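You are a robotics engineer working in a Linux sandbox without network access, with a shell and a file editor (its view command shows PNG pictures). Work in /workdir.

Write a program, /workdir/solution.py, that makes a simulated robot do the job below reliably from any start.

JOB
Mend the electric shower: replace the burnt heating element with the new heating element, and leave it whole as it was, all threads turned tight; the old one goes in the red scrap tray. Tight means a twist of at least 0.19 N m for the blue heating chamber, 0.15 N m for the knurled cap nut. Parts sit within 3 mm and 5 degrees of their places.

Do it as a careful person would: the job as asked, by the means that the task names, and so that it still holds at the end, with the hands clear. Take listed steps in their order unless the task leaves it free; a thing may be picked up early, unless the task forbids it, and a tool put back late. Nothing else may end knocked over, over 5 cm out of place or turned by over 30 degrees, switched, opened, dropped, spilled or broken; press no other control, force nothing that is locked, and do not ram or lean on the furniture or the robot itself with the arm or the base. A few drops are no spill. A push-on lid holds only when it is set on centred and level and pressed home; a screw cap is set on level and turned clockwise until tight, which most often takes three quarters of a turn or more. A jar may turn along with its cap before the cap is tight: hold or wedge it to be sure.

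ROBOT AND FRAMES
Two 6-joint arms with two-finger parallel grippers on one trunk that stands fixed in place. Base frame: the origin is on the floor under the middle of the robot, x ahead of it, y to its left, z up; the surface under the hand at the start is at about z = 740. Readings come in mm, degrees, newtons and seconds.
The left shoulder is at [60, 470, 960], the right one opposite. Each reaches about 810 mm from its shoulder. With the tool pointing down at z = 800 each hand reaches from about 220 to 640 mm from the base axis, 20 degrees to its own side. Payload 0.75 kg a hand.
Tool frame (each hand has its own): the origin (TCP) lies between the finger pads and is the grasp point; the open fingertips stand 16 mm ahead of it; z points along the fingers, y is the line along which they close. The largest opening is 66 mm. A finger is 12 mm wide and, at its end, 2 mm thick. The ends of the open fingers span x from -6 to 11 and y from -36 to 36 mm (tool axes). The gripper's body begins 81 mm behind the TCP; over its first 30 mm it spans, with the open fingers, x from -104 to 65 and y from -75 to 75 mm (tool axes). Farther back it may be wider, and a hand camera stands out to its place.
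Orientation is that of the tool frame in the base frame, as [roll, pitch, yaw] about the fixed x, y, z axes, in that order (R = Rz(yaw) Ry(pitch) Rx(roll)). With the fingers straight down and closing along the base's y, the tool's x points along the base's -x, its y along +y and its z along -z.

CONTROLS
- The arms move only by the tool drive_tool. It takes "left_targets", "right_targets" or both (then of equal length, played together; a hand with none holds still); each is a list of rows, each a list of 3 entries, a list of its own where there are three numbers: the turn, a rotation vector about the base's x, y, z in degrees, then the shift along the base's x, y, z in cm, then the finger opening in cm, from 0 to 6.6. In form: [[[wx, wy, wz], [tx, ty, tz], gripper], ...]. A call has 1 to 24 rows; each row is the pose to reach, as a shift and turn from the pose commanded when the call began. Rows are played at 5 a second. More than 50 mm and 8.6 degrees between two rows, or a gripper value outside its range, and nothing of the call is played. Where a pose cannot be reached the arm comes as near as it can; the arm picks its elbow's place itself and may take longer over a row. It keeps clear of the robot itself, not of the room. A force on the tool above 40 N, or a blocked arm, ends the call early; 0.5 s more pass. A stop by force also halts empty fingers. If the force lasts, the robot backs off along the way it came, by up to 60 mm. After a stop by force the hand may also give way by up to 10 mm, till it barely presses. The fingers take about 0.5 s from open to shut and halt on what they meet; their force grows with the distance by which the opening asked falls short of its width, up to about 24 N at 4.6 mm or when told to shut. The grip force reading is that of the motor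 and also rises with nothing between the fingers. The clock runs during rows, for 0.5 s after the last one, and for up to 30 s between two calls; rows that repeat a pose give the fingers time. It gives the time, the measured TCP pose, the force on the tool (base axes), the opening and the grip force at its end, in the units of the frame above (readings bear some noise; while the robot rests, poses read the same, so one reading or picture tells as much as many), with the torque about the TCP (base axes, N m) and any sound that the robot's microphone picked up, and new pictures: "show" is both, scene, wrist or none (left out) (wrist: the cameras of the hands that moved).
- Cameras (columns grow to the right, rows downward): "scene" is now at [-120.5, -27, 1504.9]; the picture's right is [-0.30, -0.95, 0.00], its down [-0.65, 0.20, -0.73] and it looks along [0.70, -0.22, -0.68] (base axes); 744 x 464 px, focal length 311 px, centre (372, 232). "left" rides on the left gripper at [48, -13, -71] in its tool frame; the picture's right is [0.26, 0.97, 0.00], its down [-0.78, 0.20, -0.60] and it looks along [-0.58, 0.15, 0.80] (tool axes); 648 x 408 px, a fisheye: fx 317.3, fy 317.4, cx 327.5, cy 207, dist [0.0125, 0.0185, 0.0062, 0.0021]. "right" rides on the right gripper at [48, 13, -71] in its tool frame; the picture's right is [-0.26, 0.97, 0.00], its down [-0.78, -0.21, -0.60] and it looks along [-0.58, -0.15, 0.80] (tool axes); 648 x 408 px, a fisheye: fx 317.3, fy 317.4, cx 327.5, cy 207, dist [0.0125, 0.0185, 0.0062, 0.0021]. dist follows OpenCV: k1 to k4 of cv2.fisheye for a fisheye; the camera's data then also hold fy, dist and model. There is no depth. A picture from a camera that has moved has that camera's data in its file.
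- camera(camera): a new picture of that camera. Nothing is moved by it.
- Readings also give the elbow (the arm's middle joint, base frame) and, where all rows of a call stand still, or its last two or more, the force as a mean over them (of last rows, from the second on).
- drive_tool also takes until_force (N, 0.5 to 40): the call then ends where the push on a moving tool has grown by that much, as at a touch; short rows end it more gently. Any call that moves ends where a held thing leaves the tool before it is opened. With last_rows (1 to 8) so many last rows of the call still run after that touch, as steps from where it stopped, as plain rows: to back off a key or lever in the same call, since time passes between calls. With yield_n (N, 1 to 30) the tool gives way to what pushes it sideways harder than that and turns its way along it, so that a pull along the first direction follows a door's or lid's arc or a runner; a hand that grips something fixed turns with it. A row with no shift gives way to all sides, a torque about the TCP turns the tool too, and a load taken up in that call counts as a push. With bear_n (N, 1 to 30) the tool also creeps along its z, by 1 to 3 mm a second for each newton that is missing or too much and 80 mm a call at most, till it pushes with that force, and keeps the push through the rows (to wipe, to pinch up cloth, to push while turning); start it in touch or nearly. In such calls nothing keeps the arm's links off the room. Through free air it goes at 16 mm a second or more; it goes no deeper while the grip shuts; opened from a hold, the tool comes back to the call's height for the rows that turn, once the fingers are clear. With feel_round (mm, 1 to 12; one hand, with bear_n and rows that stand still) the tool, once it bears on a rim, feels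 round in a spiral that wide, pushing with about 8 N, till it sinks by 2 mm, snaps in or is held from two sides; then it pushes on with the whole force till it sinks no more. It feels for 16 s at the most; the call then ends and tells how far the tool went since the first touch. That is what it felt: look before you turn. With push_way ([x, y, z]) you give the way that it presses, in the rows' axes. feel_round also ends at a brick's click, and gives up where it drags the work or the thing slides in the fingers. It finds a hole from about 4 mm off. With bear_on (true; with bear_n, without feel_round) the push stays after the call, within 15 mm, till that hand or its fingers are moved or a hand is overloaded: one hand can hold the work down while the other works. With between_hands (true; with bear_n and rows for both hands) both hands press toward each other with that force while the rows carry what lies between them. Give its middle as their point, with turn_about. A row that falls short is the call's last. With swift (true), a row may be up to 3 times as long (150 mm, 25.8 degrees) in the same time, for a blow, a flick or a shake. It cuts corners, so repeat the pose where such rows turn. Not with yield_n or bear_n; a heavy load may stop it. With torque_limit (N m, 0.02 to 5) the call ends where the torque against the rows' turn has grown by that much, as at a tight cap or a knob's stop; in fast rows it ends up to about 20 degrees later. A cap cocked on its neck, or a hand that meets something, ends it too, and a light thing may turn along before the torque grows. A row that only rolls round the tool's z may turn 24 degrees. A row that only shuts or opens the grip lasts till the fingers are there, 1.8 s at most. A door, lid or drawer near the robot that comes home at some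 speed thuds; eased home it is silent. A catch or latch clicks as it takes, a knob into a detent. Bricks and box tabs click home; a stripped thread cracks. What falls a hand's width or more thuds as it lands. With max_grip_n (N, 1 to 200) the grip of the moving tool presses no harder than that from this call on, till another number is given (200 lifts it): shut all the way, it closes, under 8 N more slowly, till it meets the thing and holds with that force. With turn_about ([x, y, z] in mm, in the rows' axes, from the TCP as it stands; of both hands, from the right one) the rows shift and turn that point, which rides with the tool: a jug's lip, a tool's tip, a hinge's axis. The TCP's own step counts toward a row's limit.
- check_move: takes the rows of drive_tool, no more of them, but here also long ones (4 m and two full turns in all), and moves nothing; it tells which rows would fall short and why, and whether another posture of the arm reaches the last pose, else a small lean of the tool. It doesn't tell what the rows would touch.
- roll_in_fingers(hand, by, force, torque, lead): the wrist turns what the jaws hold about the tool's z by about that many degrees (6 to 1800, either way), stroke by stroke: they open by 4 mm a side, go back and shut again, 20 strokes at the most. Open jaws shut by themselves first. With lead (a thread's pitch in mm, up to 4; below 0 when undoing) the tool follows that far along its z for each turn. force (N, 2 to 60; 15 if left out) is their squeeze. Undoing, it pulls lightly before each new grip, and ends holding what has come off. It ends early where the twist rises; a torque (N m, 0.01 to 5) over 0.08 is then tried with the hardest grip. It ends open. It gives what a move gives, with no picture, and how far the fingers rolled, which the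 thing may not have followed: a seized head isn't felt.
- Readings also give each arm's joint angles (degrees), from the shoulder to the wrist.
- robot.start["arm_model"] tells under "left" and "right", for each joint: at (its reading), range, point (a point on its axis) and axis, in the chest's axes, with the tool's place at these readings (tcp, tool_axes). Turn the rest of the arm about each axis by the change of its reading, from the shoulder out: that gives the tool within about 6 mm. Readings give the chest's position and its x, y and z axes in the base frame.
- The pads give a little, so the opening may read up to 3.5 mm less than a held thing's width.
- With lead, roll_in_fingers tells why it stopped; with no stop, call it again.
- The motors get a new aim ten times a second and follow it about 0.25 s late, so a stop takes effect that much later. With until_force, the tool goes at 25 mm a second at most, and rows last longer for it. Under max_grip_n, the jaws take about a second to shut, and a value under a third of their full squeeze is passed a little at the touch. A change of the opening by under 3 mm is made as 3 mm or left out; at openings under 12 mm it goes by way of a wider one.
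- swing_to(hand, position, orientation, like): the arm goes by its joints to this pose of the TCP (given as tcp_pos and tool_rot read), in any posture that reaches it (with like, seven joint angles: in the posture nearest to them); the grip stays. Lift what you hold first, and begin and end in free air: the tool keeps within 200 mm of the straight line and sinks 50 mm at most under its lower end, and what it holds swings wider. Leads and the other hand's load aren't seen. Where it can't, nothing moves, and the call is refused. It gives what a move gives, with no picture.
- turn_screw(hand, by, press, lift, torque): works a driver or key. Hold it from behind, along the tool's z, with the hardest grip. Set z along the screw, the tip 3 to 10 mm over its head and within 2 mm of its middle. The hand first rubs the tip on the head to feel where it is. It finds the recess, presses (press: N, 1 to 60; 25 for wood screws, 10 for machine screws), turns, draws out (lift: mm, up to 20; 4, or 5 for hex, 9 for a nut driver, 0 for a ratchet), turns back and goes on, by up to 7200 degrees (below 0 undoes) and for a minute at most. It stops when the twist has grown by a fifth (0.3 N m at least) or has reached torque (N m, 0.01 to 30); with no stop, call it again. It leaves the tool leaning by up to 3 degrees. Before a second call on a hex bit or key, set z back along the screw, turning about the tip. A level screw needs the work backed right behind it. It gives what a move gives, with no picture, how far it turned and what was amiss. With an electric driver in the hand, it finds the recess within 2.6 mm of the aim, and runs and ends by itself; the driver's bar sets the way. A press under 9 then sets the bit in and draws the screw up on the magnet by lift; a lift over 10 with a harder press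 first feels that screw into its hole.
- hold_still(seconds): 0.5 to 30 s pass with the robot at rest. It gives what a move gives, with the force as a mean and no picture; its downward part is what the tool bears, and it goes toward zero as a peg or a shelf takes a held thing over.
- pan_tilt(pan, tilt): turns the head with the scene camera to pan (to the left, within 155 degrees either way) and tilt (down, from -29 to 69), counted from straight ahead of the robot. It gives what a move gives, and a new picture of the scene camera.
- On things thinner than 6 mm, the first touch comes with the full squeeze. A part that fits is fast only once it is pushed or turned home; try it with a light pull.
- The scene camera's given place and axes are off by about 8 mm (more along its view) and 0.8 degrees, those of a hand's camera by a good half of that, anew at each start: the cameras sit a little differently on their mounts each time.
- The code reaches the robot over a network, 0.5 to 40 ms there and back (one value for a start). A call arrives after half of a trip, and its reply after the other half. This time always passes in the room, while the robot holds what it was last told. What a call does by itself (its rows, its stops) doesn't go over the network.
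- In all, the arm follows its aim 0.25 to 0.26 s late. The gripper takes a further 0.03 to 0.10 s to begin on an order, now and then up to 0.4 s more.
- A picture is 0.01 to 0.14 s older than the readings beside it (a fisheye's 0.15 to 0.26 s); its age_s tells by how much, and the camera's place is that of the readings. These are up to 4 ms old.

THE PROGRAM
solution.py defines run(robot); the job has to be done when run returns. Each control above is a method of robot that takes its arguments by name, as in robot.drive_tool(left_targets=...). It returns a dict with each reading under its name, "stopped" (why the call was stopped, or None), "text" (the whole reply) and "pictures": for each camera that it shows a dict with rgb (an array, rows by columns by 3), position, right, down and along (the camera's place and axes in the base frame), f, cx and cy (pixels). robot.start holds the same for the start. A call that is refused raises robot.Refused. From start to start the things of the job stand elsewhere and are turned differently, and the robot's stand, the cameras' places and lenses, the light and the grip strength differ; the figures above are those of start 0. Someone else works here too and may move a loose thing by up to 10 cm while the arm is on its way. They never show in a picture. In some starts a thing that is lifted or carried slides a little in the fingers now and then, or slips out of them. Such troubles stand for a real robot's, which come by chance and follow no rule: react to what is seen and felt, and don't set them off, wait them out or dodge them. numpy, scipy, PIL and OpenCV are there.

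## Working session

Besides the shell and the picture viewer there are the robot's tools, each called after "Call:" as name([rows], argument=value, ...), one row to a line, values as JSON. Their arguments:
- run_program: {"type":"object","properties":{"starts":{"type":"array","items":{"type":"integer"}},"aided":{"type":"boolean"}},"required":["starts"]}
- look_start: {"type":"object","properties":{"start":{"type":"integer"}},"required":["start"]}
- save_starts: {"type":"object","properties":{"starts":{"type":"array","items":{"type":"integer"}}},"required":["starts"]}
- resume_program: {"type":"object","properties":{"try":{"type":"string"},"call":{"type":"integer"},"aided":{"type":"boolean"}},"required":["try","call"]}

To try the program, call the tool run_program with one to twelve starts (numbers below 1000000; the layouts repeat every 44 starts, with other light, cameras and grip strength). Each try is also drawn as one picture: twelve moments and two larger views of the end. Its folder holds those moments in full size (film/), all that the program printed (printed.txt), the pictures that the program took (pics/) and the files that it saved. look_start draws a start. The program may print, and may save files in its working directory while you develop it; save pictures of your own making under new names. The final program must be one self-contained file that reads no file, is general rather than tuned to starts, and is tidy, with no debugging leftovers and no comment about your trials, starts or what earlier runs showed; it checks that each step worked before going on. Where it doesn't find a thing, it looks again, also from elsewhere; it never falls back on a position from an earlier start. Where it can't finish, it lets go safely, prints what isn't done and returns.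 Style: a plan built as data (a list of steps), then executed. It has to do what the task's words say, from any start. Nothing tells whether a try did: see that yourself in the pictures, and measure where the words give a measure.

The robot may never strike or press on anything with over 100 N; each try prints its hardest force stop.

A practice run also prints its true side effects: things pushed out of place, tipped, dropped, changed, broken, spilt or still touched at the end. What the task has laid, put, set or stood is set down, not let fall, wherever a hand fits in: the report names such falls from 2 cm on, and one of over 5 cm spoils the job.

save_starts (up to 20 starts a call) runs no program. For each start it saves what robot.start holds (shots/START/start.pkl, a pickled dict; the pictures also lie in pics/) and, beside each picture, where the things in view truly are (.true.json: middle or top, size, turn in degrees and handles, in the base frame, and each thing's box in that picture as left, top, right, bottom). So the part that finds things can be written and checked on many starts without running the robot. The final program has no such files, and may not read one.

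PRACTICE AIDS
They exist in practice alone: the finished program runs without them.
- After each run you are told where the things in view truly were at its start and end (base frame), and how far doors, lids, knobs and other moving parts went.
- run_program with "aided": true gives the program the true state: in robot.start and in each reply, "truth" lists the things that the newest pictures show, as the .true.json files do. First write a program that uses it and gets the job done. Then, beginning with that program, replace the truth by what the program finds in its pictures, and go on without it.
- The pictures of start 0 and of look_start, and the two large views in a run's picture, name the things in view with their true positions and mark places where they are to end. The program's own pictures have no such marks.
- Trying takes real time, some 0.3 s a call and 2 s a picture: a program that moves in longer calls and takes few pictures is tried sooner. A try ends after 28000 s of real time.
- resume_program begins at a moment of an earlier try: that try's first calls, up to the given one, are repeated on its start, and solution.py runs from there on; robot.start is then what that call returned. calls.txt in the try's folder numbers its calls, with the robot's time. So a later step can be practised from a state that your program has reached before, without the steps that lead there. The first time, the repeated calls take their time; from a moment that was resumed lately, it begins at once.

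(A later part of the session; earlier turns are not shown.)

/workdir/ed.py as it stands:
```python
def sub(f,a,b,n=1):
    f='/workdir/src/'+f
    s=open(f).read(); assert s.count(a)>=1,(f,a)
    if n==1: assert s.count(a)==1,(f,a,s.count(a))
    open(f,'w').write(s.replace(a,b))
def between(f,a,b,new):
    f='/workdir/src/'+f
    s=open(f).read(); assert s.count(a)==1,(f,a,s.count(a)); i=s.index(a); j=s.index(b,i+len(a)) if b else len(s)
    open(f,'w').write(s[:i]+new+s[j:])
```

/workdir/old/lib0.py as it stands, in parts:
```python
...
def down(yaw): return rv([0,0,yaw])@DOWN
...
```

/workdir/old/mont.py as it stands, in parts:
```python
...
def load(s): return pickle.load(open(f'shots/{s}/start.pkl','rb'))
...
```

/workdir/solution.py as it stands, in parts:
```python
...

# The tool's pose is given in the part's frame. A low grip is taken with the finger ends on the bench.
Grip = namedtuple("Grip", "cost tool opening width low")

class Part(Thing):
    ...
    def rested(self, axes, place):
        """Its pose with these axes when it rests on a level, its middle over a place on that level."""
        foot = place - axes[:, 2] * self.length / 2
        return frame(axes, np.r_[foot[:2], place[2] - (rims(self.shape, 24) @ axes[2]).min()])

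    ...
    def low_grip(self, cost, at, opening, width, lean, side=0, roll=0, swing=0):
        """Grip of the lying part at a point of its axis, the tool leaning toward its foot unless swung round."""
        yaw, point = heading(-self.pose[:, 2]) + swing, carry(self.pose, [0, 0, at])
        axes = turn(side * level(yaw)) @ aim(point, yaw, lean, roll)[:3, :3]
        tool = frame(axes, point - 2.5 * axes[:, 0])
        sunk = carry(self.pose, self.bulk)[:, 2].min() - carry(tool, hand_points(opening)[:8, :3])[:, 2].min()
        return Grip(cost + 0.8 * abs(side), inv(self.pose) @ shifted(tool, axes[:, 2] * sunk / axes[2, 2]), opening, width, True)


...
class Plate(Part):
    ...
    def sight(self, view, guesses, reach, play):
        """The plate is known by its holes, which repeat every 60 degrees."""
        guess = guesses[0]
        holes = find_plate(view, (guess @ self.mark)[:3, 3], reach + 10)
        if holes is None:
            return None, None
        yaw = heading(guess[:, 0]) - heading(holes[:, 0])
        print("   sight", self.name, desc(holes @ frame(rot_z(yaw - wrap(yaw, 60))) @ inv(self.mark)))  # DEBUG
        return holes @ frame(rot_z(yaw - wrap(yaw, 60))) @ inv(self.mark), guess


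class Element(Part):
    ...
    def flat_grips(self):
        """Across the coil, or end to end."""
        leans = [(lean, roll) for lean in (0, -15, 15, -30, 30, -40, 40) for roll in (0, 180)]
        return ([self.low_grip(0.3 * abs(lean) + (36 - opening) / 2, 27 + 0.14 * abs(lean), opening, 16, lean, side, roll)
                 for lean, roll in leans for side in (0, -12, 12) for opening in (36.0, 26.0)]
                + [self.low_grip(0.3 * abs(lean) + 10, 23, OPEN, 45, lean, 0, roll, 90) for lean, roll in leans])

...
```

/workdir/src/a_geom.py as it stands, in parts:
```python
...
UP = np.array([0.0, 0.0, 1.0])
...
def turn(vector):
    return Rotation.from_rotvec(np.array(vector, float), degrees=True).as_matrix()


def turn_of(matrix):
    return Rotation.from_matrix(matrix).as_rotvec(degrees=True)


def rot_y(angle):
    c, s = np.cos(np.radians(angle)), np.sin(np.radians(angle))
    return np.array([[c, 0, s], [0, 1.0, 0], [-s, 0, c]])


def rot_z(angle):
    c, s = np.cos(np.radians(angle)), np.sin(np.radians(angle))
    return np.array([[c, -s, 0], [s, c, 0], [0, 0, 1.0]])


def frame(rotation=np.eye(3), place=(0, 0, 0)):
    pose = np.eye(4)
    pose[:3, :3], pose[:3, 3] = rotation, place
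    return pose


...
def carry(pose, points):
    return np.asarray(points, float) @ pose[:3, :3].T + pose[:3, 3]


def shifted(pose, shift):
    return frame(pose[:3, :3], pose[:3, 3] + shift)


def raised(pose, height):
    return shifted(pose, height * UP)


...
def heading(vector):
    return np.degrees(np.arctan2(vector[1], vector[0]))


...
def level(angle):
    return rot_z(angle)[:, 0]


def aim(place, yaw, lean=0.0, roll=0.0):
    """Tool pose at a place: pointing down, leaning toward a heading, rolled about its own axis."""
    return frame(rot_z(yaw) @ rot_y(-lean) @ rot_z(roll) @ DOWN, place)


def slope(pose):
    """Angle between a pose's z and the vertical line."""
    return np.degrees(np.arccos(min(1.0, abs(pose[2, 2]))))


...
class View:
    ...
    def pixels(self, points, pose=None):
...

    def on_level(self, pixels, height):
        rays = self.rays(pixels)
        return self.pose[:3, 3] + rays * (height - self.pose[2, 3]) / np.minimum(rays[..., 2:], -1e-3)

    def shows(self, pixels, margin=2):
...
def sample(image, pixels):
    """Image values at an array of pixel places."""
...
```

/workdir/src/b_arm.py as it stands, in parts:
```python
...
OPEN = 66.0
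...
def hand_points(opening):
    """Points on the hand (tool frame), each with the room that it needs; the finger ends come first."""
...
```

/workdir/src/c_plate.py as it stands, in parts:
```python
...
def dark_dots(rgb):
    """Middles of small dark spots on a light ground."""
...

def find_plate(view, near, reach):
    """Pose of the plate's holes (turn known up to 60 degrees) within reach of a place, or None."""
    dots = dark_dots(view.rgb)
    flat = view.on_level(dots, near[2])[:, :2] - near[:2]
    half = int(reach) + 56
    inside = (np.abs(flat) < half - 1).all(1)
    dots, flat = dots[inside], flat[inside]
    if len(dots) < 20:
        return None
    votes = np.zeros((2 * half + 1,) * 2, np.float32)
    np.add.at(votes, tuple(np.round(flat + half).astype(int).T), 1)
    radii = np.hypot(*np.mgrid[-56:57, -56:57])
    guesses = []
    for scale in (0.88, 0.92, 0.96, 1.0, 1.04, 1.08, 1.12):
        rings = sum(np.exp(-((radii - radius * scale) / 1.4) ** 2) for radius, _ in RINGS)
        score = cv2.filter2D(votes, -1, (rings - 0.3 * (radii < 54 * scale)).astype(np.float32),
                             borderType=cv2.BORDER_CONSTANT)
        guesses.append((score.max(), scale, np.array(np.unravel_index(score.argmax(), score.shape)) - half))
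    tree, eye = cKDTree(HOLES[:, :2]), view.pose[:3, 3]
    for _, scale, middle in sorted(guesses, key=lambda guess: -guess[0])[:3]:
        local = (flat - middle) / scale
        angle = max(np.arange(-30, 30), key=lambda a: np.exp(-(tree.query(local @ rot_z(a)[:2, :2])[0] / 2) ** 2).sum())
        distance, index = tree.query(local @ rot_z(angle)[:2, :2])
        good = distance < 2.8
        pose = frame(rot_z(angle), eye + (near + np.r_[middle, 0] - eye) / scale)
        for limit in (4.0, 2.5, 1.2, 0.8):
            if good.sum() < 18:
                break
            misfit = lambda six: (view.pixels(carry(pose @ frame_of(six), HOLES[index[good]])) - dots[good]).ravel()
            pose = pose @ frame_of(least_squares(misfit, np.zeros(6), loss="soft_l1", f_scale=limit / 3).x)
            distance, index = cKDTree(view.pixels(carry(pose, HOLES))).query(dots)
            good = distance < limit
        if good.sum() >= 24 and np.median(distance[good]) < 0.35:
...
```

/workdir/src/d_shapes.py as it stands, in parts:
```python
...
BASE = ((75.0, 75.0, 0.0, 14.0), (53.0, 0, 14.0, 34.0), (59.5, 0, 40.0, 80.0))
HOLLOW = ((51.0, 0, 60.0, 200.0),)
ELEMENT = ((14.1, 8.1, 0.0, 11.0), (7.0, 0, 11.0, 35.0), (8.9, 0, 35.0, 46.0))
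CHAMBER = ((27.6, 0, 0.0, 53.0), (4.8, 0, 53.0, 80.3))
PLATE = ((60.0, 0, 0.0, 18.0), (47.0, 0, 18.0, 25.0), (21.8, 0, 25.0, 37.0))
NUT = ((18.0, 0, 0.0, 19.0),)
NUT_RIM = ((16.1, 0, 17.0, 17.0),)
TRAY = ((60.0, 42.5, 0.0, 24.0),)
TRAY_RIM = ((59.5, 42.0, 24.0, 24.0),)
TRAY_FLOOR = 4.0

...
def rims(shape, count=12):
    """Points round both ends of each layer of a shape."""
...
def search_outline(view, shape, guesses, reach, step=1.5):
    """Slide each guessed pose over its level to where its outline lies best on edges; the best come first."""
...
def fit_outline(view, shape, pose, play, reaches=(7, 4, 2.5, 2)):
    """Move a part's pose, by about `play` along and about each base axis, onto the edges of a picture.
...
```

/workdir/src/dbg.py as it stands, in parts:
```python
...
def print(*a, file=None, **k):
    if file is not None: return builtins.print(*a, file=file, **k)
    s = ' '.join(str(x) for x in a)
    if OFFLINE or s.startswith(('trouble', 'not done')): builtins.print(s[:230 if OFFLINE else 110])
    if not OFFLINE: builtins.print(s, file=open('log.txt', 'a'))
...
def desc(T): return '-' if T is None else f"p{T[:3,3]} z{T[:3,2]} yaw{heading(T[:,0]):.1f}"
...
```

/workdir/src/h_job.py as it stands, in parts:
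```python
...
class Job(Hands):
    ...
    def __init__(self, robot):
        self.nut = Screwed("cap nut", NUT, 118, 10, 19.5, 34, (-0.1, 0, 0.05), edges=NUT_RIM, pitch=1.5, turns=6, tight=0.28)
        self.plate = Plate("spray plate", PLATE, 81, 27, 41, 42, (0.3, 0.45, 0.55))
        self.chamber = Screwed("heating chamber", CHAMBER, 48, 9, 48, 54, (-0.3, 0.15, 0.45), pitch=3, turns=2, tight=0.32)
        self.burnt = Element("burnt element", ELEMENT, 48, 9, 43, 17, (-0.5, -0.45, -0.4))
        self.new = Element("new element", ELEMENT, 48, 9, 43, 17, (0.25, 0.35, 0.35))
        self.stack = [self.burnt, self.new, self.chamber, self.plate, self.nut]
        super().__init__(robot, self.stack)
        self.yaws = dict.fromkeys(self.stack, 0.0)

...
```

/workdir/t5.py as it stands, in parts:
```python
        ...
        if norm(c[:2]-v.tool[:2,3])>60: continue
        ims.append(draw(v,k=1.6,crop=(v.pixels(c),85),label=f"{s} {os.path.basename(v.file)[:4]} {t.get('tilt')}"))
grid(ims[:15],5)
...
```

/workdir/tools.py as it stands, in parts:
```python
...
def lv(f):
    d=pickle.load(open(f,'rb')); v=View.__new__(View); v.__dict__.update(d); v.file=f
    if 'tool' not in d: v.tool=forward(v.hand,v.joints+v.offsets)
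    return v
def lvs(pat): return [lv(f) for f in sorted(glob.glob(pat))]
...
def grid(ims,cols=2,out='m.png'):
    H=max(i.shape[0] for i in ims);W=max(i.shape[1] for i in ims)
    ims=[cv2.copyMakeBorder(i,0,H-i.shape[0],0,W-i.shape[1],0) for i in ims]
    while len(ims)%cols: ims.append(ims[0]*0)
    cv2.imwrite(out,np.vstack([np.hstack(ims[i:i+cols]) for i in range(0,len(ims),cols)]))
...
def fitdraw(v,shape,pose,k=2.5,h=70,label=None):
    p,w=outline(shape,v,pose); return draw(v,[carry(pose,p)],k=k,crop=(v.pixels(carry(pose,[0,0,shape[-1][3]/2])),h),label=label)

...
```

View /workdir/m.png

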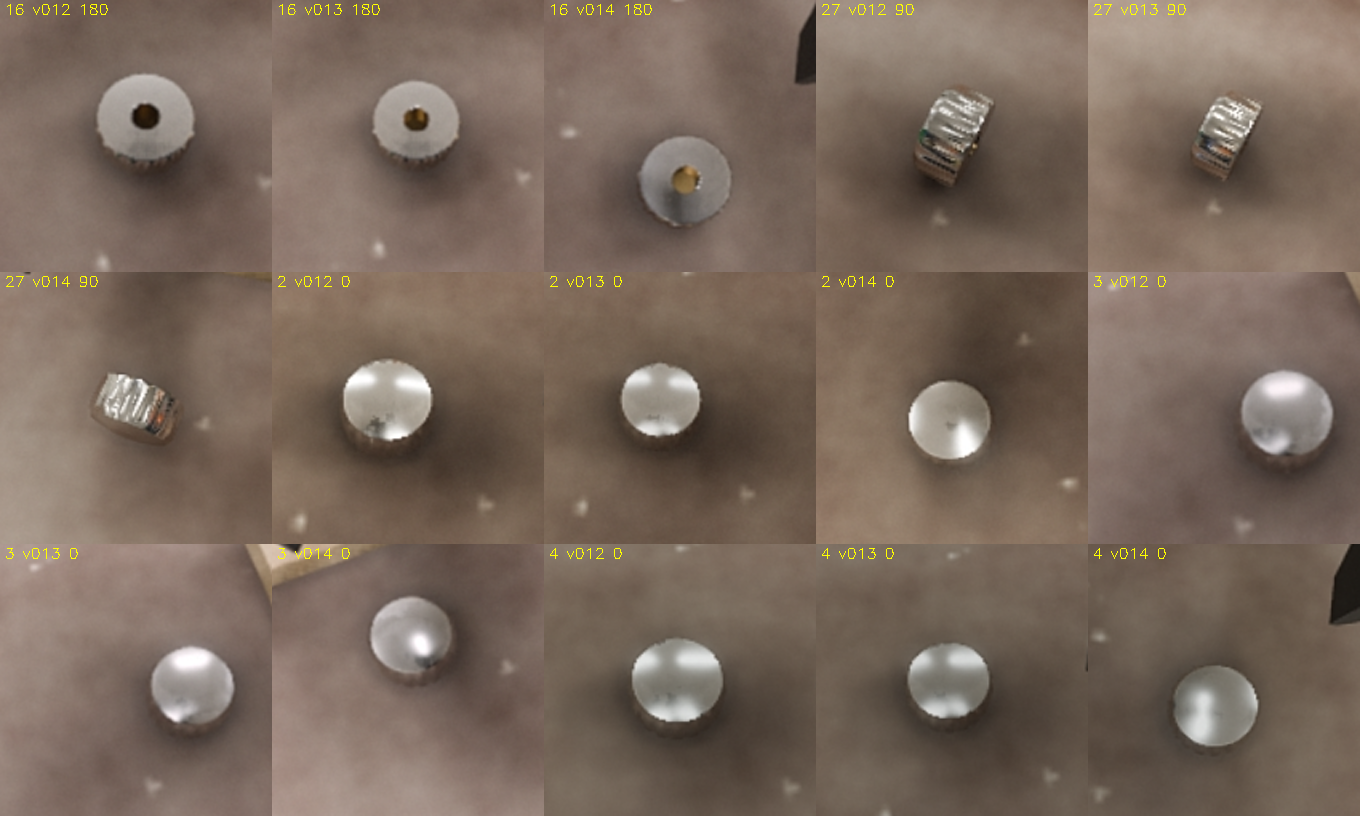

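```bash
cd /workdir && cp -r src old/src_020 && cat > e1.py <<'E'
from ed import *
# ---- geometry / views
sub('a_geom.py','''    def on_level(self, pixels, height):
        rays = self.rays(pixels)
        return self.pose[:3, 3] + rays * (height - self.pose[2, 3]) / np.minimum(rays[..., 2:], -1e-3)
''','''    def on_plane(self, pixels, plane):
        """Where the rays of some pixels meet the xy plane of a pose, in its axes."""
        rays, eye = self.rays(pixels) @ plane[:3, :3], carry(inv(plane), self.pose[:3, 3])
        return (eye - rays * eye[2] / np.minimum(rays[..., 2:], -1e-3))[..., :2]
''')
between('c_plate.py','def find_plate(view, near, reach):','    half = int(reach)','''def find_plate(view, dots, guess, reach):
    """Pose of the plate's holes (turn known up to 60 degrees) within reach of a guessed one, or None."""
    flat = view.on_plane(dots, guess)
''')
sub('c_plate.py',"pose = frame(rot_z(angle), eye + (near + np.r_[middle, 0] - eye) / scale)","pose = frame(guess[:3, :3] @ rot_z(angle), eye + (carry(guess, np.r_[middle, 0]) - eye) / scale)")
sub('c_plate.py',"    guesses = []\n","    middles = []\n")
sub('c_plate.py',"guesses.append(","middles.append(")
sub('c_plate.py',"sorted(guesses, key=lambda guess: -guess[0])","sorted(middles, key=lambda found: -found[0])")
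sub('d_shapes.py','HOLLOW = ((51.0, 0, 60.0, 200.0),)','HOLLOW = ((50.0, 0, 36.0, 200.0), (52.5, 0, 64.0, 200.0))\nSOCKET = ((21.0, 0, 40.0, 57.0),)')
sub('d_shapes.py','NUT_RIM = ((16.1, 0, 17.0, 17.0),)','NUT_RIM = ((16.1, 0, 17.0, 17.0),)\nNUT_BAND = ((4.8, 0, 0.0, 0.0), (17.6, 0, 0.0, 15.5))')
sub('d_shapes.py','TRAY_FLOOR = 4.0','TRAY_HOLLOW = ((56.0, 38.5, -50.0, 200.0),)\nTRAY_FLOOR = 4.0')
E
python3 e1.py && cat > src/f_parts.py <<'E'
# ---------------------------------------------------------------- the parts and the ways to grip them

# The tool's pose is given in the part's frame. A low grip is taken with the finger ends on the bench.
Grip = namedtuple("Grip", "cost tool opening width low")
STANDING, LYING, UPSIDE_DOWN = np.eye(3), rot_y(90), rot_y(180)
LIKELY, SURE = 0.42, 0.56  # shares of an outline that have to lie on edges


class Part(Thing):
    """A part of the shower. Heights count from its foot, but `seat` is that foot's height over the bench.

    Coming down, it meets its counterpart `meets` over the seat. The fingers take it at the height `waist`,
    where it is `width` wide, with the TCP `back` behind that. `tone` is its colour against the bench's."""

    rests = (STANDING,)
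    yaws, spins, rolls = (0,), range(0, 360, 15), (0,)
    leans, off_centre = (0, 15, 30, 45), 0.0
    pitch = turns = 0

    def __init__(self, name, shape, tone):
        super().__init__(name, shape)
        self.tone, self.length = np.array(tone), shape[-1][3]
        self.radius = max(np.hypot(a, b) for a, b, _, _ in shape)
        self.bulk = np.vstack([rims(shape), rims(shape, 6) * [0.5, 0.5, 1]])
        self.opening = min(self.width + 20, OPEN)
        self.yaw, self.fitted, self.hold, self.last_seen = 0.0, False, None, None

    @property
    def lying(self):
        return abs(self.pose[2, 2]) < 0.5

    def middle(self, pose=None):
        return carry(self.pose if pose is None else pose, [0, 0, self.length / 2])

    def lose(self, pose=None):
        self.last_seen, self.pose, self.fitted = self.middle(pose), None, False

    def centred(self, axes, middle):
        return frame(axes, middle - axes[:, 2] * self.length / 2)

    def rested(self, axes, place):
        """Its pose with these axes when it rests on a level, its middle over a place on that level."""
        pose = self.centred(axes, place)
        return raised(pose, place[2] - carry(pose, rims(self.shape, 24))[:, 2].min())

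    def attitude(self, standing, hold):
        """Of the ways to stand, or to lie, the one in which the hand that holds it points down best."""
        def awkward(axes):
            tool = axes @ hold[:3, :3].T
            return tool[2, 2] + abs(tool[2, 1])

        lying = [axes @ rot_z(spin) for axes in self.rests if abs(axes[2, 2]) < 0.5 for spin in self.spins]
        return STANDING if standing or not lying else min(lying, key=awkward)

    # ---- seeing it

    def rest_poses(self, place):
        return [self.rested(rot_z(yaw) @ axes, place) for axes in self.rests
                for yaw in (self.yaws if abs(axes[2, 2]) > 0.9 else range(0, 360, 12))]

    def tumbled_poses(self, middle):
        attitudes = [rot_z(yaw) @ axes for axes in self.rests if abs(axes[2, 2]) > 0.9 for yaw in self.yaws]
        attitudes += [rot_z(yaw) @ rot_y(tilt) @ rot_z(roll)
                      for tilt in (25, 45, 65, 90) for yaw in range(0, 360, 20) for roll in self.rolls]
        return [self.centred(axes, middle + height * UP) for axes in attitudes for height in (0, -11, 11)]

    def edges(self, pose):
        return self.shape

    def plausible(self, view, pose):
        return True

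    def sight(self, view, guesses, reach, play, least=LIKELY):
        """The pose near one of the guesses that a view bears out best, with that guess; or (None, None)."""
        fits = []
        for tilt in sorted({round(guess[2, 2], 1) for guess in guesses}):
            alike = [guess for guess in guesses if round(guess[2, 2], 1) == tilt]
            edges = self.edges(alike[0])
            near = search_outline(view, edges, alike, reach, 1.5 if reach < 40 else 2.5) if reach else alike
            fits += [fit_outline(view, edges, guess, play) + (guess,) for guess in near[:4]]
        fits = sorted((fit for fit in fits if self.plausible(view, fit[1])), key=lambda fit: -fit[0])
        print("   sight", self.name, [(round(fit[0], 2), round(float(fit[1][2, 2]), 2)) for fit in fits[:5]], desc(fits[0][1] if fits else None))  # DEBUG
        return fits[0][1:] if fits and fits[0][0] > least else (None, None)

    def sight_at_rest(self, view, guesses, reach, tilt, least=LIKELY):
        """The pose of a part that rests: its attitude is that of a guess, turned about the vertical."""
        pose, guess = self.sight(view, guesses, reach, [3, 3, 1 + 2 * tilt, tilt, tilt, 8], least)
        if pose is None:
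            return None
        return self.centred(rot_z(turn_of(pose[:3, :3] @ guess[:3, :3].T)[2]) @ guess[:3, :3], self.middle(pose))

    # ---- gripping it

    def grips(self, leans=(0,)):
        """Grips across its waist from all sides, the tool leaning so far from its axis."""
        return [Grip(0.35 * min(lean, 45) + 3 * self.off_centre * abs(level(yaw)[0]),
                     aim([0, 0, self.waist], yaw, lean) @ frame(place=(-2.5 if lean else -self.off_centre, 0, -self.back)),
                     self.opening, self.width, False) for lean in leans for yaw in range(0, 360, 15)]

    def raising_grips(self):
        """The grips by which it can be stood up."""
        return self.grips(self.leans)

    def flat_grips(self):
        """The grips by which it can be laid down."""
        return self.grips((70, 90, 110, 135)) if len(self.rests) > 1 else []


class Nut(Part):
    seat, meets, waist, back, width = 118, 10, 10, 9.5, 34
    pitch, turns, tight = 1.5, 6, 0.28
    rests = (STANDING, LYING, UPSIDE_DOWN)

    def edges(self, pose):
        return NUT_RIM if pose[2, 2] > 0.8 else NUT_BAND

    def plausible(self, view, pose):
        """Brass shows in its middle only when it is upside down."""
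        if abs(pose[2, 2]) < 0.8:
            return True
        top = self.length * (pose[2, 2] > 0)
        hole, face = (np.median(sample(view.tones, view.pixels(carry(pose, rims([(radius, 0, top, top)])))) @ [1, 0, -1])
                      for radius in (2.5, 11))
        return (hole > face + 0.2) == (pose[2, 2] < 0)


class Plate(Part):
    seat, meets, waist, back, width = 81, 27, 32, 10, 42
    leans = (0, 10, 20)
    holes = frame(place=(0, 0, 24.0))

    def sight(self, view, guesses, reach, play, least=LIKELY):
        """The plate is known by its holes, which repeat every 60 degrees."""
        dots = dark_dots(view.rgb)
        for guess in guesses[:1] + [guess for guess in guesses[3::3] if guess[2, 2] > 0.3]:
            holes = find_plate(view, dots, guess @ self.holes, reach + 10)
            if holes is not None:
                print("   sight", self.name, desc(holes @ inv(self.holes)))  # DEBUG
                return holes @ inv(self.holes), guess
        return None, None

    def sight_at_rest(self, view, guesses, reach, tilt, least=LIKELY):
        """Its holes show a tilt well enough to keep it."""
        pose = self.sight(view, guesses, reach, None)[0]
        return frame(rot_z(heading(pose[:, 0])), pose[:3, 3]) if pose is not None and slope(pose) < 3 else pose


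class Chamber(Part):
    seat, meets, waist, back, width = 48, 9, 40, 8, 54
    pitch, turns, tight = 3, 2, 0.32
    rests = (STANDING, LYING)


class Element(Part):
    seat, meets, waist, back, width = 48, 9, 40.5, 2.5, 17
    rests = (rot_y(88.7) @ rot_z(90), STANDING, rot_y(96.4))
    yaws, spins, rolls = range(0, 180, 12), (0, 180), (0, 90)
    off_centre = 2.0

    def low_grip(self, cost, at, opening, width, lean, side=0, roll=0, swing=0):
        """Grip of the lying part at a point of its axis, the tool leaning toward its foot unless swung round."""
        yaw, point = heading(-self.pose[:, 2]) + swing, carry(self.pose, [0, 0, at])
        axes = turn(side * level(yaw)) @ aim(point, yaw, lean, roll)[:3, :3]
        tool = frame(axes, point - 2.5 * axes[:, 0])
        sunk = carry(self.pose, self.bulk)[:, 2].min() - carry(tool, hand_points(opening)[:8, :3])[:, 2].min()
        tool = shifted(tool, axes[:, 2] * sunk / axes[2, 2])
        return Grip(cost + 0.8 * abs(side), inv(self.pose) @ tool, opening, width, True)

    def raising_grips(self):
        """When it lies: at the knob and half way round, so that the other half stands it up."""
        if not self.lying:
            return self.grips(self.leans)
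        return [self.low_grip(0.4 * (45 - lean), self.waist, 38.0, 17, lean) for lean in (45, 41)]

    def flat_grips(self):
        """Across the coil, or end to end."""
        leans = [(lean, roll) for lean in (0, -15, 15, -30, 30, -40, 40) for roll in (0, 180) if self.lying]
        return ([self.low_grip(0.3 * abs(lean) + (36 - opening) / 2, 27 + 0.14 * abs(lean), opening, 16, lean, side, roll)
                 for lean, roll in leans for side in (0, -12, 12, -24, 24) for opening in (36.0, 26.0)]
                + [self.low_grip(0.3 * abs(lean) + 10, 23, OPEN, 45, lean, 0, roll, 90) for lean, roll in leans])
E
cat > t6.py <<'E'
from tools import *
import time
P=dict(nut=Nut('nut',NUT,0),plate=Plate('plate',PLATE,0),chamber=Chamber('chamber',CHAMBER,0),element=Element('burnt element',ELEMENT,0))
def tr(v,n):
    for t in v.truth or []:
        if n in t['name']: return t
ims=[]
mode=sys.argv[1]
for s in map(int,sys.argv[2:]):
    axis=pickle.load(open(f'runs/020_start{s}/state_02.pkl','rb'))['things']['shower']['pose'][:3,3]
    for kind,part in P.items():
        if (mode=='nut')!=(kind=='nut'): continue
        vs=lvs(f'runs/020_start{s}/v*_{kind}.pkl')[2:5]
        for v in vs:
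            if v.dist is None: continue
            t=tr(v,part.name)
            if t is None: continue
            c=np.array(t['centre'],float); t0=time.time()
            print(s,os.path.basename(v.file),'true',c,t.get('tilt'))
            if norm(c[:2]-axis[:2])<70:
                pose=part.sight(v,part.tumbled_poses(axis+(part.seat+part.length/2)*UP),50,[3,3,7,10,10,10],0)[0]
            else:
                pose=part.sight_at_rest(v,part.rest_poses(np.r_[c[:2],740]),36,1,0)
            print('      ->',None if pose is None else (part.middle(pose), np.degrees(np.arccos(np.clip(pose[2,2],-1,1))).round()),round(time.time()-t0,1))
            if pose is not None: ims.append(fitdraw(v,part.edges(pose),pose,k=1.0 if kind!='nut' else 2,h=135 if kind!='nut' else 65,label=f"{s} {os.path.basename(v.file)[:4]} {t.get('tilt')}"))
grid(ims,6)
E
python3 t6.py nut 16 27 2 3 4 8 2>&1 | cut -c1-200
```

```text
16 v012_nut.pkl true [427. 234. 750.] 180
   sight nut [(0.71, -1.0), (0.34, -0.0), (0.31, -0.0), (0.31, -0.0), (0.3, -0.0)] p[428.96 229.23 758.01] z[-0.  0. -1.] yaw176.7
      -> (array([428.95, 229.24, 748.51]), np.float64(180.0)) 0.7
16 v013_nut.pkl true [427. 234. 750.] 180
   sight nut [(0.8, -1.0), (0.38, 0.0), (0.38, 0.0), (0.36, 0.0), (0.27, 0.0)] p[428.75 229.44 758.18] z[-0.  0. -1.] yaw-177.8
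      -> (array([428.74, 229.45, 748.68]), np.float64(180.0)) 0.7
16 v014_nut.pkl true [427. 234. 750.] 180
   sight nut [(0.74, -1.0), (0.44, 0.0), (0.35, 0.0), (0.33, 0.0), (0.3, -0.0)] p[428.47 229.7  758.04] z[-0. -0. -1.] yaw177.4
      -> (array([428.44, 229.7 , 748.54]), np.float64(180.0)) 0.7
27 v012_nut.pkl true [421. 204. 758.] 90
   sight nut [(0.63, -0.01), (0.63, 0.01), (0.58, -0.0), (0.54, 0.0), (0.4, 1.0)] p[418.87 211.39 757.89] z[-0.07 -1.   -0.01] yaw85.8
      -> (array([418.19, 201.92, 757.83]), np.float64(90.0)) 0.7
27 v013_nut.pkl true [421. 204. 758.] 90
   sight nut [(0.68, -0.0), (0.6, 0.0), (0.55, 0.0), (0.42, -0.0), (0.35, 1.0)] p[418.22 209.1  757.59] z[-0.07 -1.   -0.  ] yaw86.1
      -> (array([417.56, 199.62, 757.57]), np.float64(90.0)) 0.7
27 v014_nut.pkl true [421. 204. 758.] 90
   sight nut [(0.49, -0.0), (0.45, 1.0), (0.37, -0.0), (0.37, 0.0), (0.36, 0.0)] p[420.74 208.58 757.51] z[-0.12 -0.99 -0.  ] yaw83.5
      -> (array([419.64, 199.14, 757.5 ]), np.float64(90.0)) 0.7
2 v012_nut.pkl true [479. 384. 750.] 0
   sight nut [(1.0, 1.0), (0.43, 0.0), (0.4, -0.0), (0.32, 0.0), (0.29, -0.0)] p[478.75 390.8  740.39] z[0. 0. 1.] yaw-0.0
      -> (array([478.75, 390.8 , 749.89]), np.float64(0.0)) 0.7
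2 v013_nut.pkl true [479. 384. 750.] 0
   sight nut [(0.99, 1.0), (0.4, 0.0), (0.4, 0.0), (0.35, -0.0), (0.27, 0.0)] p[478.57 391.07 741.02] z[-0. -0.  1.] yaw-0.0
      -> (array([478.56, 391.07, 750.52]), np.float64(0.0)) 0.7
2 v014_nut.pkl true [479. 384. 750.] 0
   sight nut [(1.0, 1.0), (0.34, 0.0), (0.34, 0.0), (0.29, 0.0), (0.26, 0.0)] p[479.2  391.32 740.53] z[-0.  0.  1.] yaw0.0
      -> (array([479.2 , 391.32, 750.03]), np.float64(0.0)) 0.7
3 v012_nut.pkl true [476. 222. 750.] 0
   sight nut [(0.97, 1.0), (0.43, -0.0), (0.39, 0.0), (0.38, -0.0), (0.27, 0.0)] p[464.26 202.08 740.99] z[0. 0. 1.] yaw-0.0
      -> (array([464.26, 202.09, 750.49]), np.float64(0.0)) 0.7
3 v013_nut.pkl true [476. 222. 750.] 0
   sight nut [(0.94, 1.0), (0.37, 0.0), (0.36, 0.0), (0.31, 0.0), (0.26, 0.0)] p[463.95 201.89 741.07] z[-0.  0.  1.] yaw0.0
      -> (array([463.95, 201.9 , 750.57]), np.float64(0.0)) 0.7
3 v014_nut.pkl true [476. 222. 750.] 0
   sight nut [(0.96, 1.0), (0.47, -0.0), (0.38, 0.0), (0.38, -0.0), (0.36, -0.0)] p[464.46 202.51 741.42] z[0. 0. 1.] yaw0.0
      -> (array([464.46, 202.53, 750.92]), np.float64(0.0)) 0.7
4 v012_nut.pkl true [435. 334. 750.] 0
   sight nut [(0.97, 1.0), (0.38, -0.0), (0.33, 0.0), (0.29, -0.0), (0.27, 0.0)] p[431.25 335.06 741.32] z[-0.  0.  1.] yaw0.0
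      -> (array([431.24, 335.06, 750.82]), np.float64(0.0)) 0.7
4 v013_nut.pkl true [435. 334. 750.] 0
   sight nut [(1.0, 1.0), (0.29, 0.0), (0.28, 0.0), (0.26, 0.0), (0.25, -0.0)] p[431.66 334.97 740.89] z[-0.  0.  1.] yaw0.0
      -> (array([431.65, 334.97, 750.39]), np.float64(0.0)) 0.8
4 v014_nut.pkl true [435. 334. 750.] 0
   sight nut [(0.99, 1.0), (0.32, 0.0), (0.3, 0.0), (0.29, 0.0), (0.22, -0.0)] p[431.69 335.03 740.66] z[-0. -0.  1.] yaw0.0
      -> (array([431.69, 335.02, 750.16]), np.float64(0.0)) 0.7
8 v012_nut.pkl true [466. 291. 750.] 0
   sight nut [(1.0, 1.0), (0.37, 0.0), (0.32, -0.0), (0.26, -0.0), (0.22, 0.0)] p[463.62 283.76 740.93] z[-0.  0.  1.] yaw0.0
      -> (array([463.61, 283.77, 750.43]), np.float64(0.0)) 0.7
8 v013_nut.pkl true [466. 291. 750.] 0
   sight nut [(1.0, 1.0), (0.29, -0.0), (0.28, -0.0), (0.25, 0.0), (0.23, 0.0)] p[463.18 283.6  740.99] z[-0.  0.  1.] yaw0.0
      -> (array([463.17, 283.6 , 750.49]), np.float64(0.0)) 0.7
8 v014_nut.pkl true [466. 291. 750.] 0
   sight nut [(0.97, 1.0), (0.38, 0.0), (0.34, 0.0), (0.33, -0.0), (0.29, 0.0)] p[463.25 283.68 740.96] z[-0.  0.  1.] yaw0.0
      -> (array([463.25, 283.69, 750.46]), np.float64(0.0)) 0.7
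```

```bash
cd /workdir && python3 t6.py rest 2 3 4 7 11 15 24 25 26 27 2>&1 | cut -c1-170 | sed 's/np.float64//; s/array//'
```

```text
2 v020_chamber.pkl true [314. 441. 768.] 90
   sight chamber [(0.73, -0.0), (0.56, 0.0), (0.39, 0.0), (0.32, 0.0), (0.24, 1.0)] p[293.02 481.37 768.45] z[ 0.5  -0.87 -0.  ] yaw119.3
      -> (([313.1 , 446.61, 768.28]), (90.0)) 1.3
2 v021_chamber.pkl true [314. 441. 768.] 90
   sight chamber [(0.77, -0.0), (0.74, 0.0), (0.32, 0.0), (0.32, 1.0), (0.27, 0.0)] p[292.84 481.31 768.78] z[ 0.5  -0.86 -0.  ] yaw119.7
      -> (([313.09, 446.63, 768.6 ]), (90.0)) 1.3
2 v022_chamber.pkl true [314. 441. 768.] 90
   sight chamber [(0.78, 0.01), (0.67, -0.01), (0.32, 0.0), (0.27, 0.0), (0.19, 1.0)] p[293.16 481.61 768.21] z[ 0.51 -0.86  0.01] yaw-59.5
      -> (([313.49, 446.99, 768.41]), (90.0)) 1.3
4 v020_chamber.pkl true [396. 145. 836.] 56
   sight chamber [(0.79, 0.54), (0.76, 0.53), (0.53, 0.92), (0.49, 0.69), (0.48, 0.9)] p[426.96 147.43 813.82] z[-0.84 -0.    0.54] yaw171.8
      -> (([393.09, 147.39, 835.38]), (58.0)) 4.0
4 v021_chamber.pkl true [396. 145. 836.] 56
   sight chamber [(0.8, 0.53), (0.78, 0.54), (0.64, 0.08), (0.58, 0.08), (0.57, 0.91)] p[427.96 147.02 810.93] z[-0.85 -0.    0.53] yaw-179.7
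      -> (([394.03, 147.  , 832.39]), (58.0)) 4.0
4 v022_chamber.pkl true [396. 145. 836.] 56
   sight chamber [(0.89, 0.54), (0.89, 0.54), (0.67, 0.56), (0.65, 0.62), (0.59, 0.91)] p[426.85 146.48 812.65] z[-0.84 -0.01  0.54] yaw-179.9
      -> (([393.03, 146.21, 834.28]), (57.0)) 3.7
7 v020_chamber.pkl true [408. 126. 840.] 57
   sight chamber [(0.65, 0.63), (0.64, 0.53), (0.61, 0.06), (0.6, 0.6), (0.59, 0.06)] p[426.18  94.22 816.25] z[-0.38  0.68  0.63] yaw120.0
      -> (([410.73, 121.45, 841.4 ]), (51.0)) 3.3
7 v021_chamber.pkl true [408. 126. 840.] 57
   sight chamber [(0.79, 0.53), (0.75, 0.53), (0.63, 0.63), (0.61, 0.06), (0.6, 0.06)] p[425.82  93.02 817.52] z[-0.36  0.77  0.53] yaw121.0
      -> (([411.5 , 123.97, 838.71]), (58.0)) 3.6
7 v022_chamber.pkl true [408. 126. 840.] 57
   sight chamber [(0.89, 0.52), (0.84, 0.52), (0.6, 0.64), (0.57, 0.63), (0.55, 0.64)] p[425.15  91.82 816.93] z[-0.35  0.78  0.52] yaw118.9
      -> (([411.03, 123.  , 837.91]), (58.0)) 3.7
15 v017_chamber.pkl true [425. 145. 834.] 0
   sight chamber [(0.73, 1.0), (0.7, 1.0), (0.67, 1.0), (0.59, 0.91), (0.57, 0.93)] p[419.35 133.02 791.62] z[ 0. -0.  1.] yaw-0.0
      -> (([419.55, 132.9 , 831.77]), (0.0)) 3.6
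15 v018_chamber.pkl true [425. 145. 834.] 0
   sight chamber [(0.73, 1.0), (0.7, 1.0), (0.65, 1.0), (0.64, 0.94), (0.53, 0.88)] p[419.39 132.52 790.52] z[0. 0. 1.] yaw0.0
      -> (([419.48, 132.72, 830.67]), (0.0)) 3.6
15 v019_chamber.pkl true [425. 145. 834.] 0
   sight chamber [(0.8, 1.0), (0.78, 1.0), (0.77, 0.9), (0.74, 0.9), (0.67, 0.89)] p[418.17 133.31 793.37] z[ 0. -0.  1.] yaw0.0
      -> (([418.3 , 133.21, 833.52]), (0.0)) 3.7
26 v018_plate.pkl true [385.  31. 835.] 47
   sight plate p[410.59  42.84 823.12] z[-0.66 -0.32  0.68] yaw174.4
      -> (([398.47,  36.84, 835.74]), (47.0)) 0.4
26 v019_plate.pkl true [385.  31. 835.] 47
   sight plate p[410.77  43.   822.79] z[-0.65 -0.32  0.68] yaw174.4
      -> (([398.66,  37.03, 835.44]), (47.0)) 0.4
26 v020_plate.pkl true [385.  31. 835.] 47
   sight plate p[409.3   41.85 822.71] z[-0.63 -0.3   0.72] yaw175.5
      -> (([397.65,  36.25, 835.95]), (44.0)) 0.4
```

View /workdir/m.png

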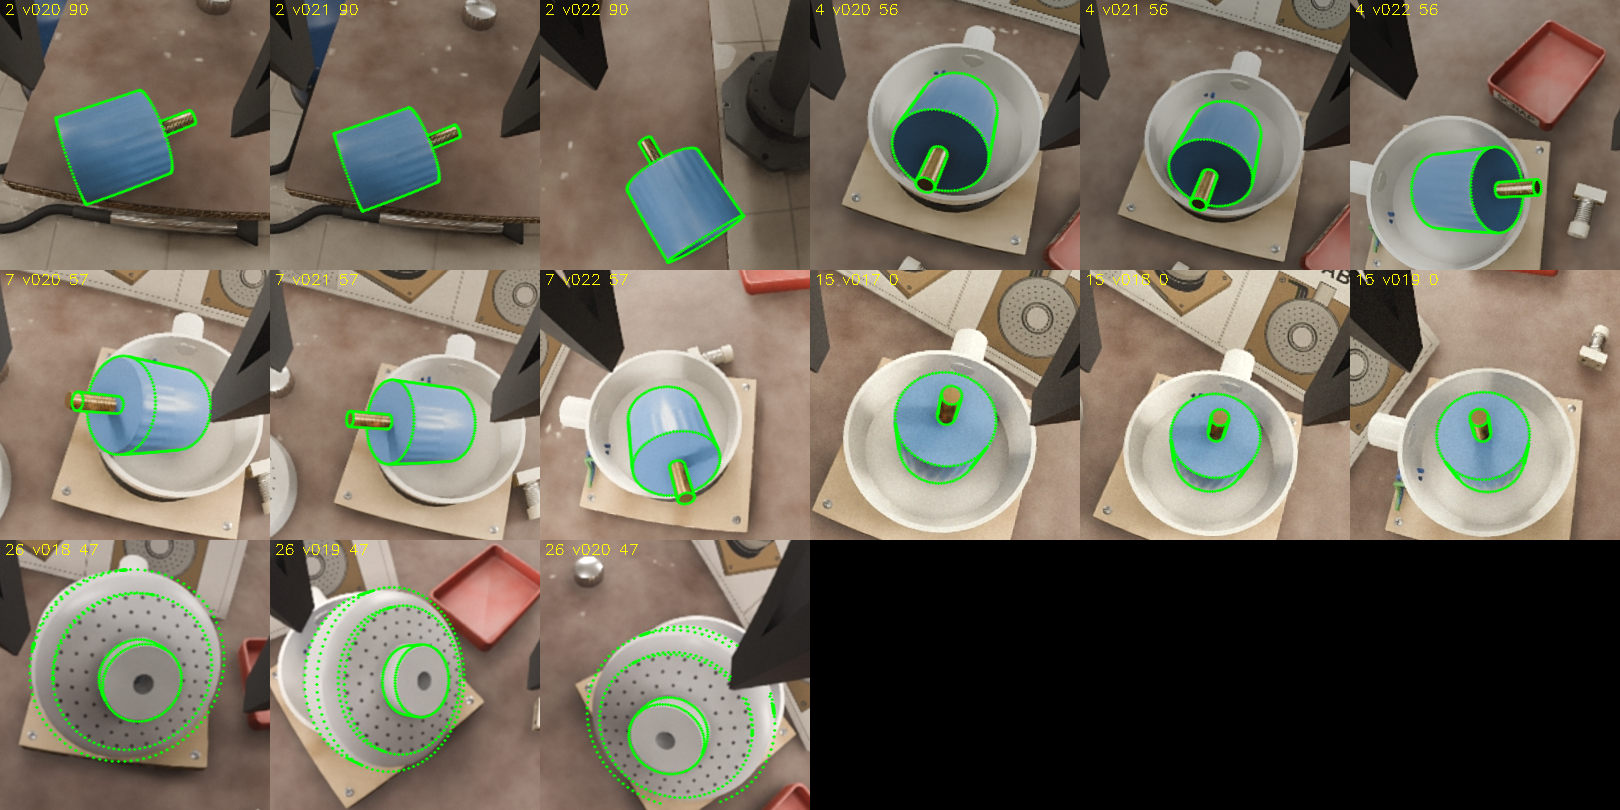

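```bash
cd /workdir && ls runs/020_start24/v02*; python3 - <<'E'
from tools import *
v=lv('runs/020_start24/v024_element.pkl'); print([t['name'] for t in v.truth])
E
sed -i "s/t=tr(v,part.name)/t=tr(v,{'element':'burnt'}.get(kind,kind))/" t6.py; python3 t6.py rest 3 11 24 25 27 2>&1 | cut -c1-170 | sed 's/np.float64//; s/array//'
```

```text
runs/020_start24/v020_nut.pkl
runs/020_start24/v021_nut.pkl
runs/020_start24/v022_element.pkl
runs/020_start24/v023_element.pkl
runs/020_start24/v024_element.pkl
runs/020_start24/v025_element.pkl
runs/020_start24/v026_element.pkl
['grey spray plate', 'new heating element', 'blue heating chamber', 'knurled cap nut', 'burnt heating element', 'scrap', 'red scrap tray', 'leaflet', 'notched timber block', 'head track', 'yellow conduit', 'punched steel stud', 'r
3 v024_element.pkl true [469.  91. 820.] 0
   sight burnt element [(0.82, 1.0), (0.78, 1.0), (0.64, 1.0), (0.49, 0.93), (0.47, 0.91)] p[452.76  70.34 795.97] z[-0.  0.  1.] yaw88.1
      -> (([452.75,  70.41, 818.97]), (0.0)) 5.3
3 v025_element.pkl true [469.  91. 820.] 0
   sight burnt element [(0.77, 1.0), (0.76, 1.0), (0.75, 1.0), (0.75, 1.0), (0.54, 0.92)] p[453.29  69.03 791.01] z[ 0.01 -0.01  1.  ] yaw87.8
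      -> (([453.47,  68.72, 814.01]), (1.0)) 5.1
3 v026_element.pkl true [469.  91. 820.] 0
   sight burnt element [(0.59, 1.0), (0.58, 0.09), (0.57, 1.0), (0.55, 1.0), (0.54, -0.0)] p[454.51  72.02 777.36] z[-0.04  0.07  1.  ] yaw93.3
      -> (([453.64,  73.62, 800.29]), (5.0)) 3.8
11 v024_element.pkl true [389.  40. 811.] 0
   sight burnt element [(0.7, 1.0), (0.69, 1.0), (0.66, 1.0), (0.64, 0.91), (0.55, 1.0)] p[378.49  35.07 788.16] z[0.08 0.03 1.  ] yaw107.5
      -> (([380.42,  35.67, 811.07]), (5.0)) 5.3
11 v025_element.pkl true [389.  40. 811.] 0
   sight burnt element [(0.83, 1.0), (0.81, 1.0), (0.7, 1.0), (0.58, 0.89), (0.57, 1.0)] p[383.15  35.59 786.33] z[-0.01  0.    1.  ] yaw107.2
      -> (([382.91,  35.63, 809.32]), (1.0)) 5.1
11 v026_element.pkl true [389.  40. 811.] 0
   sight burnt element [(0.73, 1.0), (0.67, 1.0), (0.64, 0.95), (0.62, 1.0), (0.61, 1.0)] p[382.37  36.16 789.84] z[-0.    0.02  1.  ] yaw107.3
      -> (([382.29,  36.6 , 812.83]), (1.0)) 5.3
24 v024_element.pkl true [432.  95. 814.] 28
   sight burnt element [(0.66, 0.91), (0.63, 0.92), (0.61, 0.91), (0.55, 0.99), (0.53, 1.0)] p[441.44  93.81 794.27] z[-0.4  -0.1   0.91] yaw-161.0
      -> (([432.19,  91.54, 815.2 ]), (24.0)) 5.4
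24 v025_element.pkl true [432.  95. 814.] 28
   sight burnt element [(0.69, 0.91), (0.66, 0.93), (0.65, 0.92), (0.6, 1.0), (0.58, 0.92)] p[446.22  88.74 780.3 ] z[-0.42  0.    0.91] yaw-179.6
      -> (([436.56,  88.81, 801.17]), (25.0)) 5.6
24 v026_element.pkl true [432.  95. 814.] 28
   sight burnt element [(0.78, 0.9), (0.57, 0.94), (0.57, 0.94), (0.53, 0.99), (0.52, 0.94)] p[442.66  96.56 794.64] z[-0.41 -0.15  0.9 ] yaw-55.7
      -> (([433.13,  93.08, 815.28]), (26.0)) 5.4
25 v024_element.pkl true [392. 140. 799.] 96
   sight burnt element [(0.79, -0.08), (0.77, -0.06), (0.75, -0.07), (0.67, 0.9), (0.66, 0.93)] p[399.33 160.34 798.81] z[ 0.11 -0.99 -0.08] yaw122.7
      -> (([401.82, 137.54, 797.06]), (94.0)) 5.6
25 v025_element.pkl true [392. 140. 799.] 96
   sight burnt element [(0.78, -0.07), (0.78, -0.05), (0.66, -0.03), (0.66, 0.91), (0.52, 1.0)] p[399.81 160.22 798.18] z[ 0.1  -0.99 -0.07] yaw132.7
      -> (([402.02, 137.39, 796.51]), (94.0)) 5.5
25 v026_element.pkl true [392. 140. 799.] 96
   sight burnt element [(0.73, 0.92), (0.67, -0.08), (0.58, 0.92), (0.56, 0.08), (0.56, 0.35)] p[405.26 121.   778.28] z[-0.12  0.37  0.92] yaw89.8
      -> (([402.47, 129.61, 799.43]), (23.0)) 5.2
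27 v024_element.pkl true [430.  58. 820.] 0
   sight burnt element [(0.82, 1.0), (0.81, 1.0), (0.77, 1.0), (0.64, 1.0), (0.54, 0.89)] p[430.74  57.66 794.74] z[0. 0. 1.] yaw90.5
      -> (([430.76,  57.7 , 817.74]), (0.0)) 5.0
27 v025_element.pkl true [430.  58. 820.] 0
   sight burnt element [(0.7, 1.0), (0.68, 1.0), (0.68, 1.0), (0.66, 1.0), (0.64, 0.93)] p[429.25  58.41 799.7 ] z[-0.02 -0.    1.  ] yaw90.5
      -> (([428.72,  58.35, 822.69]), (1.0)) 5.3
27 v026_element.pkl true [430.  58. 820.] 0
   sight burnt element [(0.86, 1.0), (0.86, 1.0), (0.86, 1.0), (0.55, 0.94), (0.55, 0.95)] p[430.24  57.38 796.23] z[-0.01  0.    1.  ] yaw89.7
      -> (([429.97,  57.45, 819.22]), (1.0)) 5.0
```

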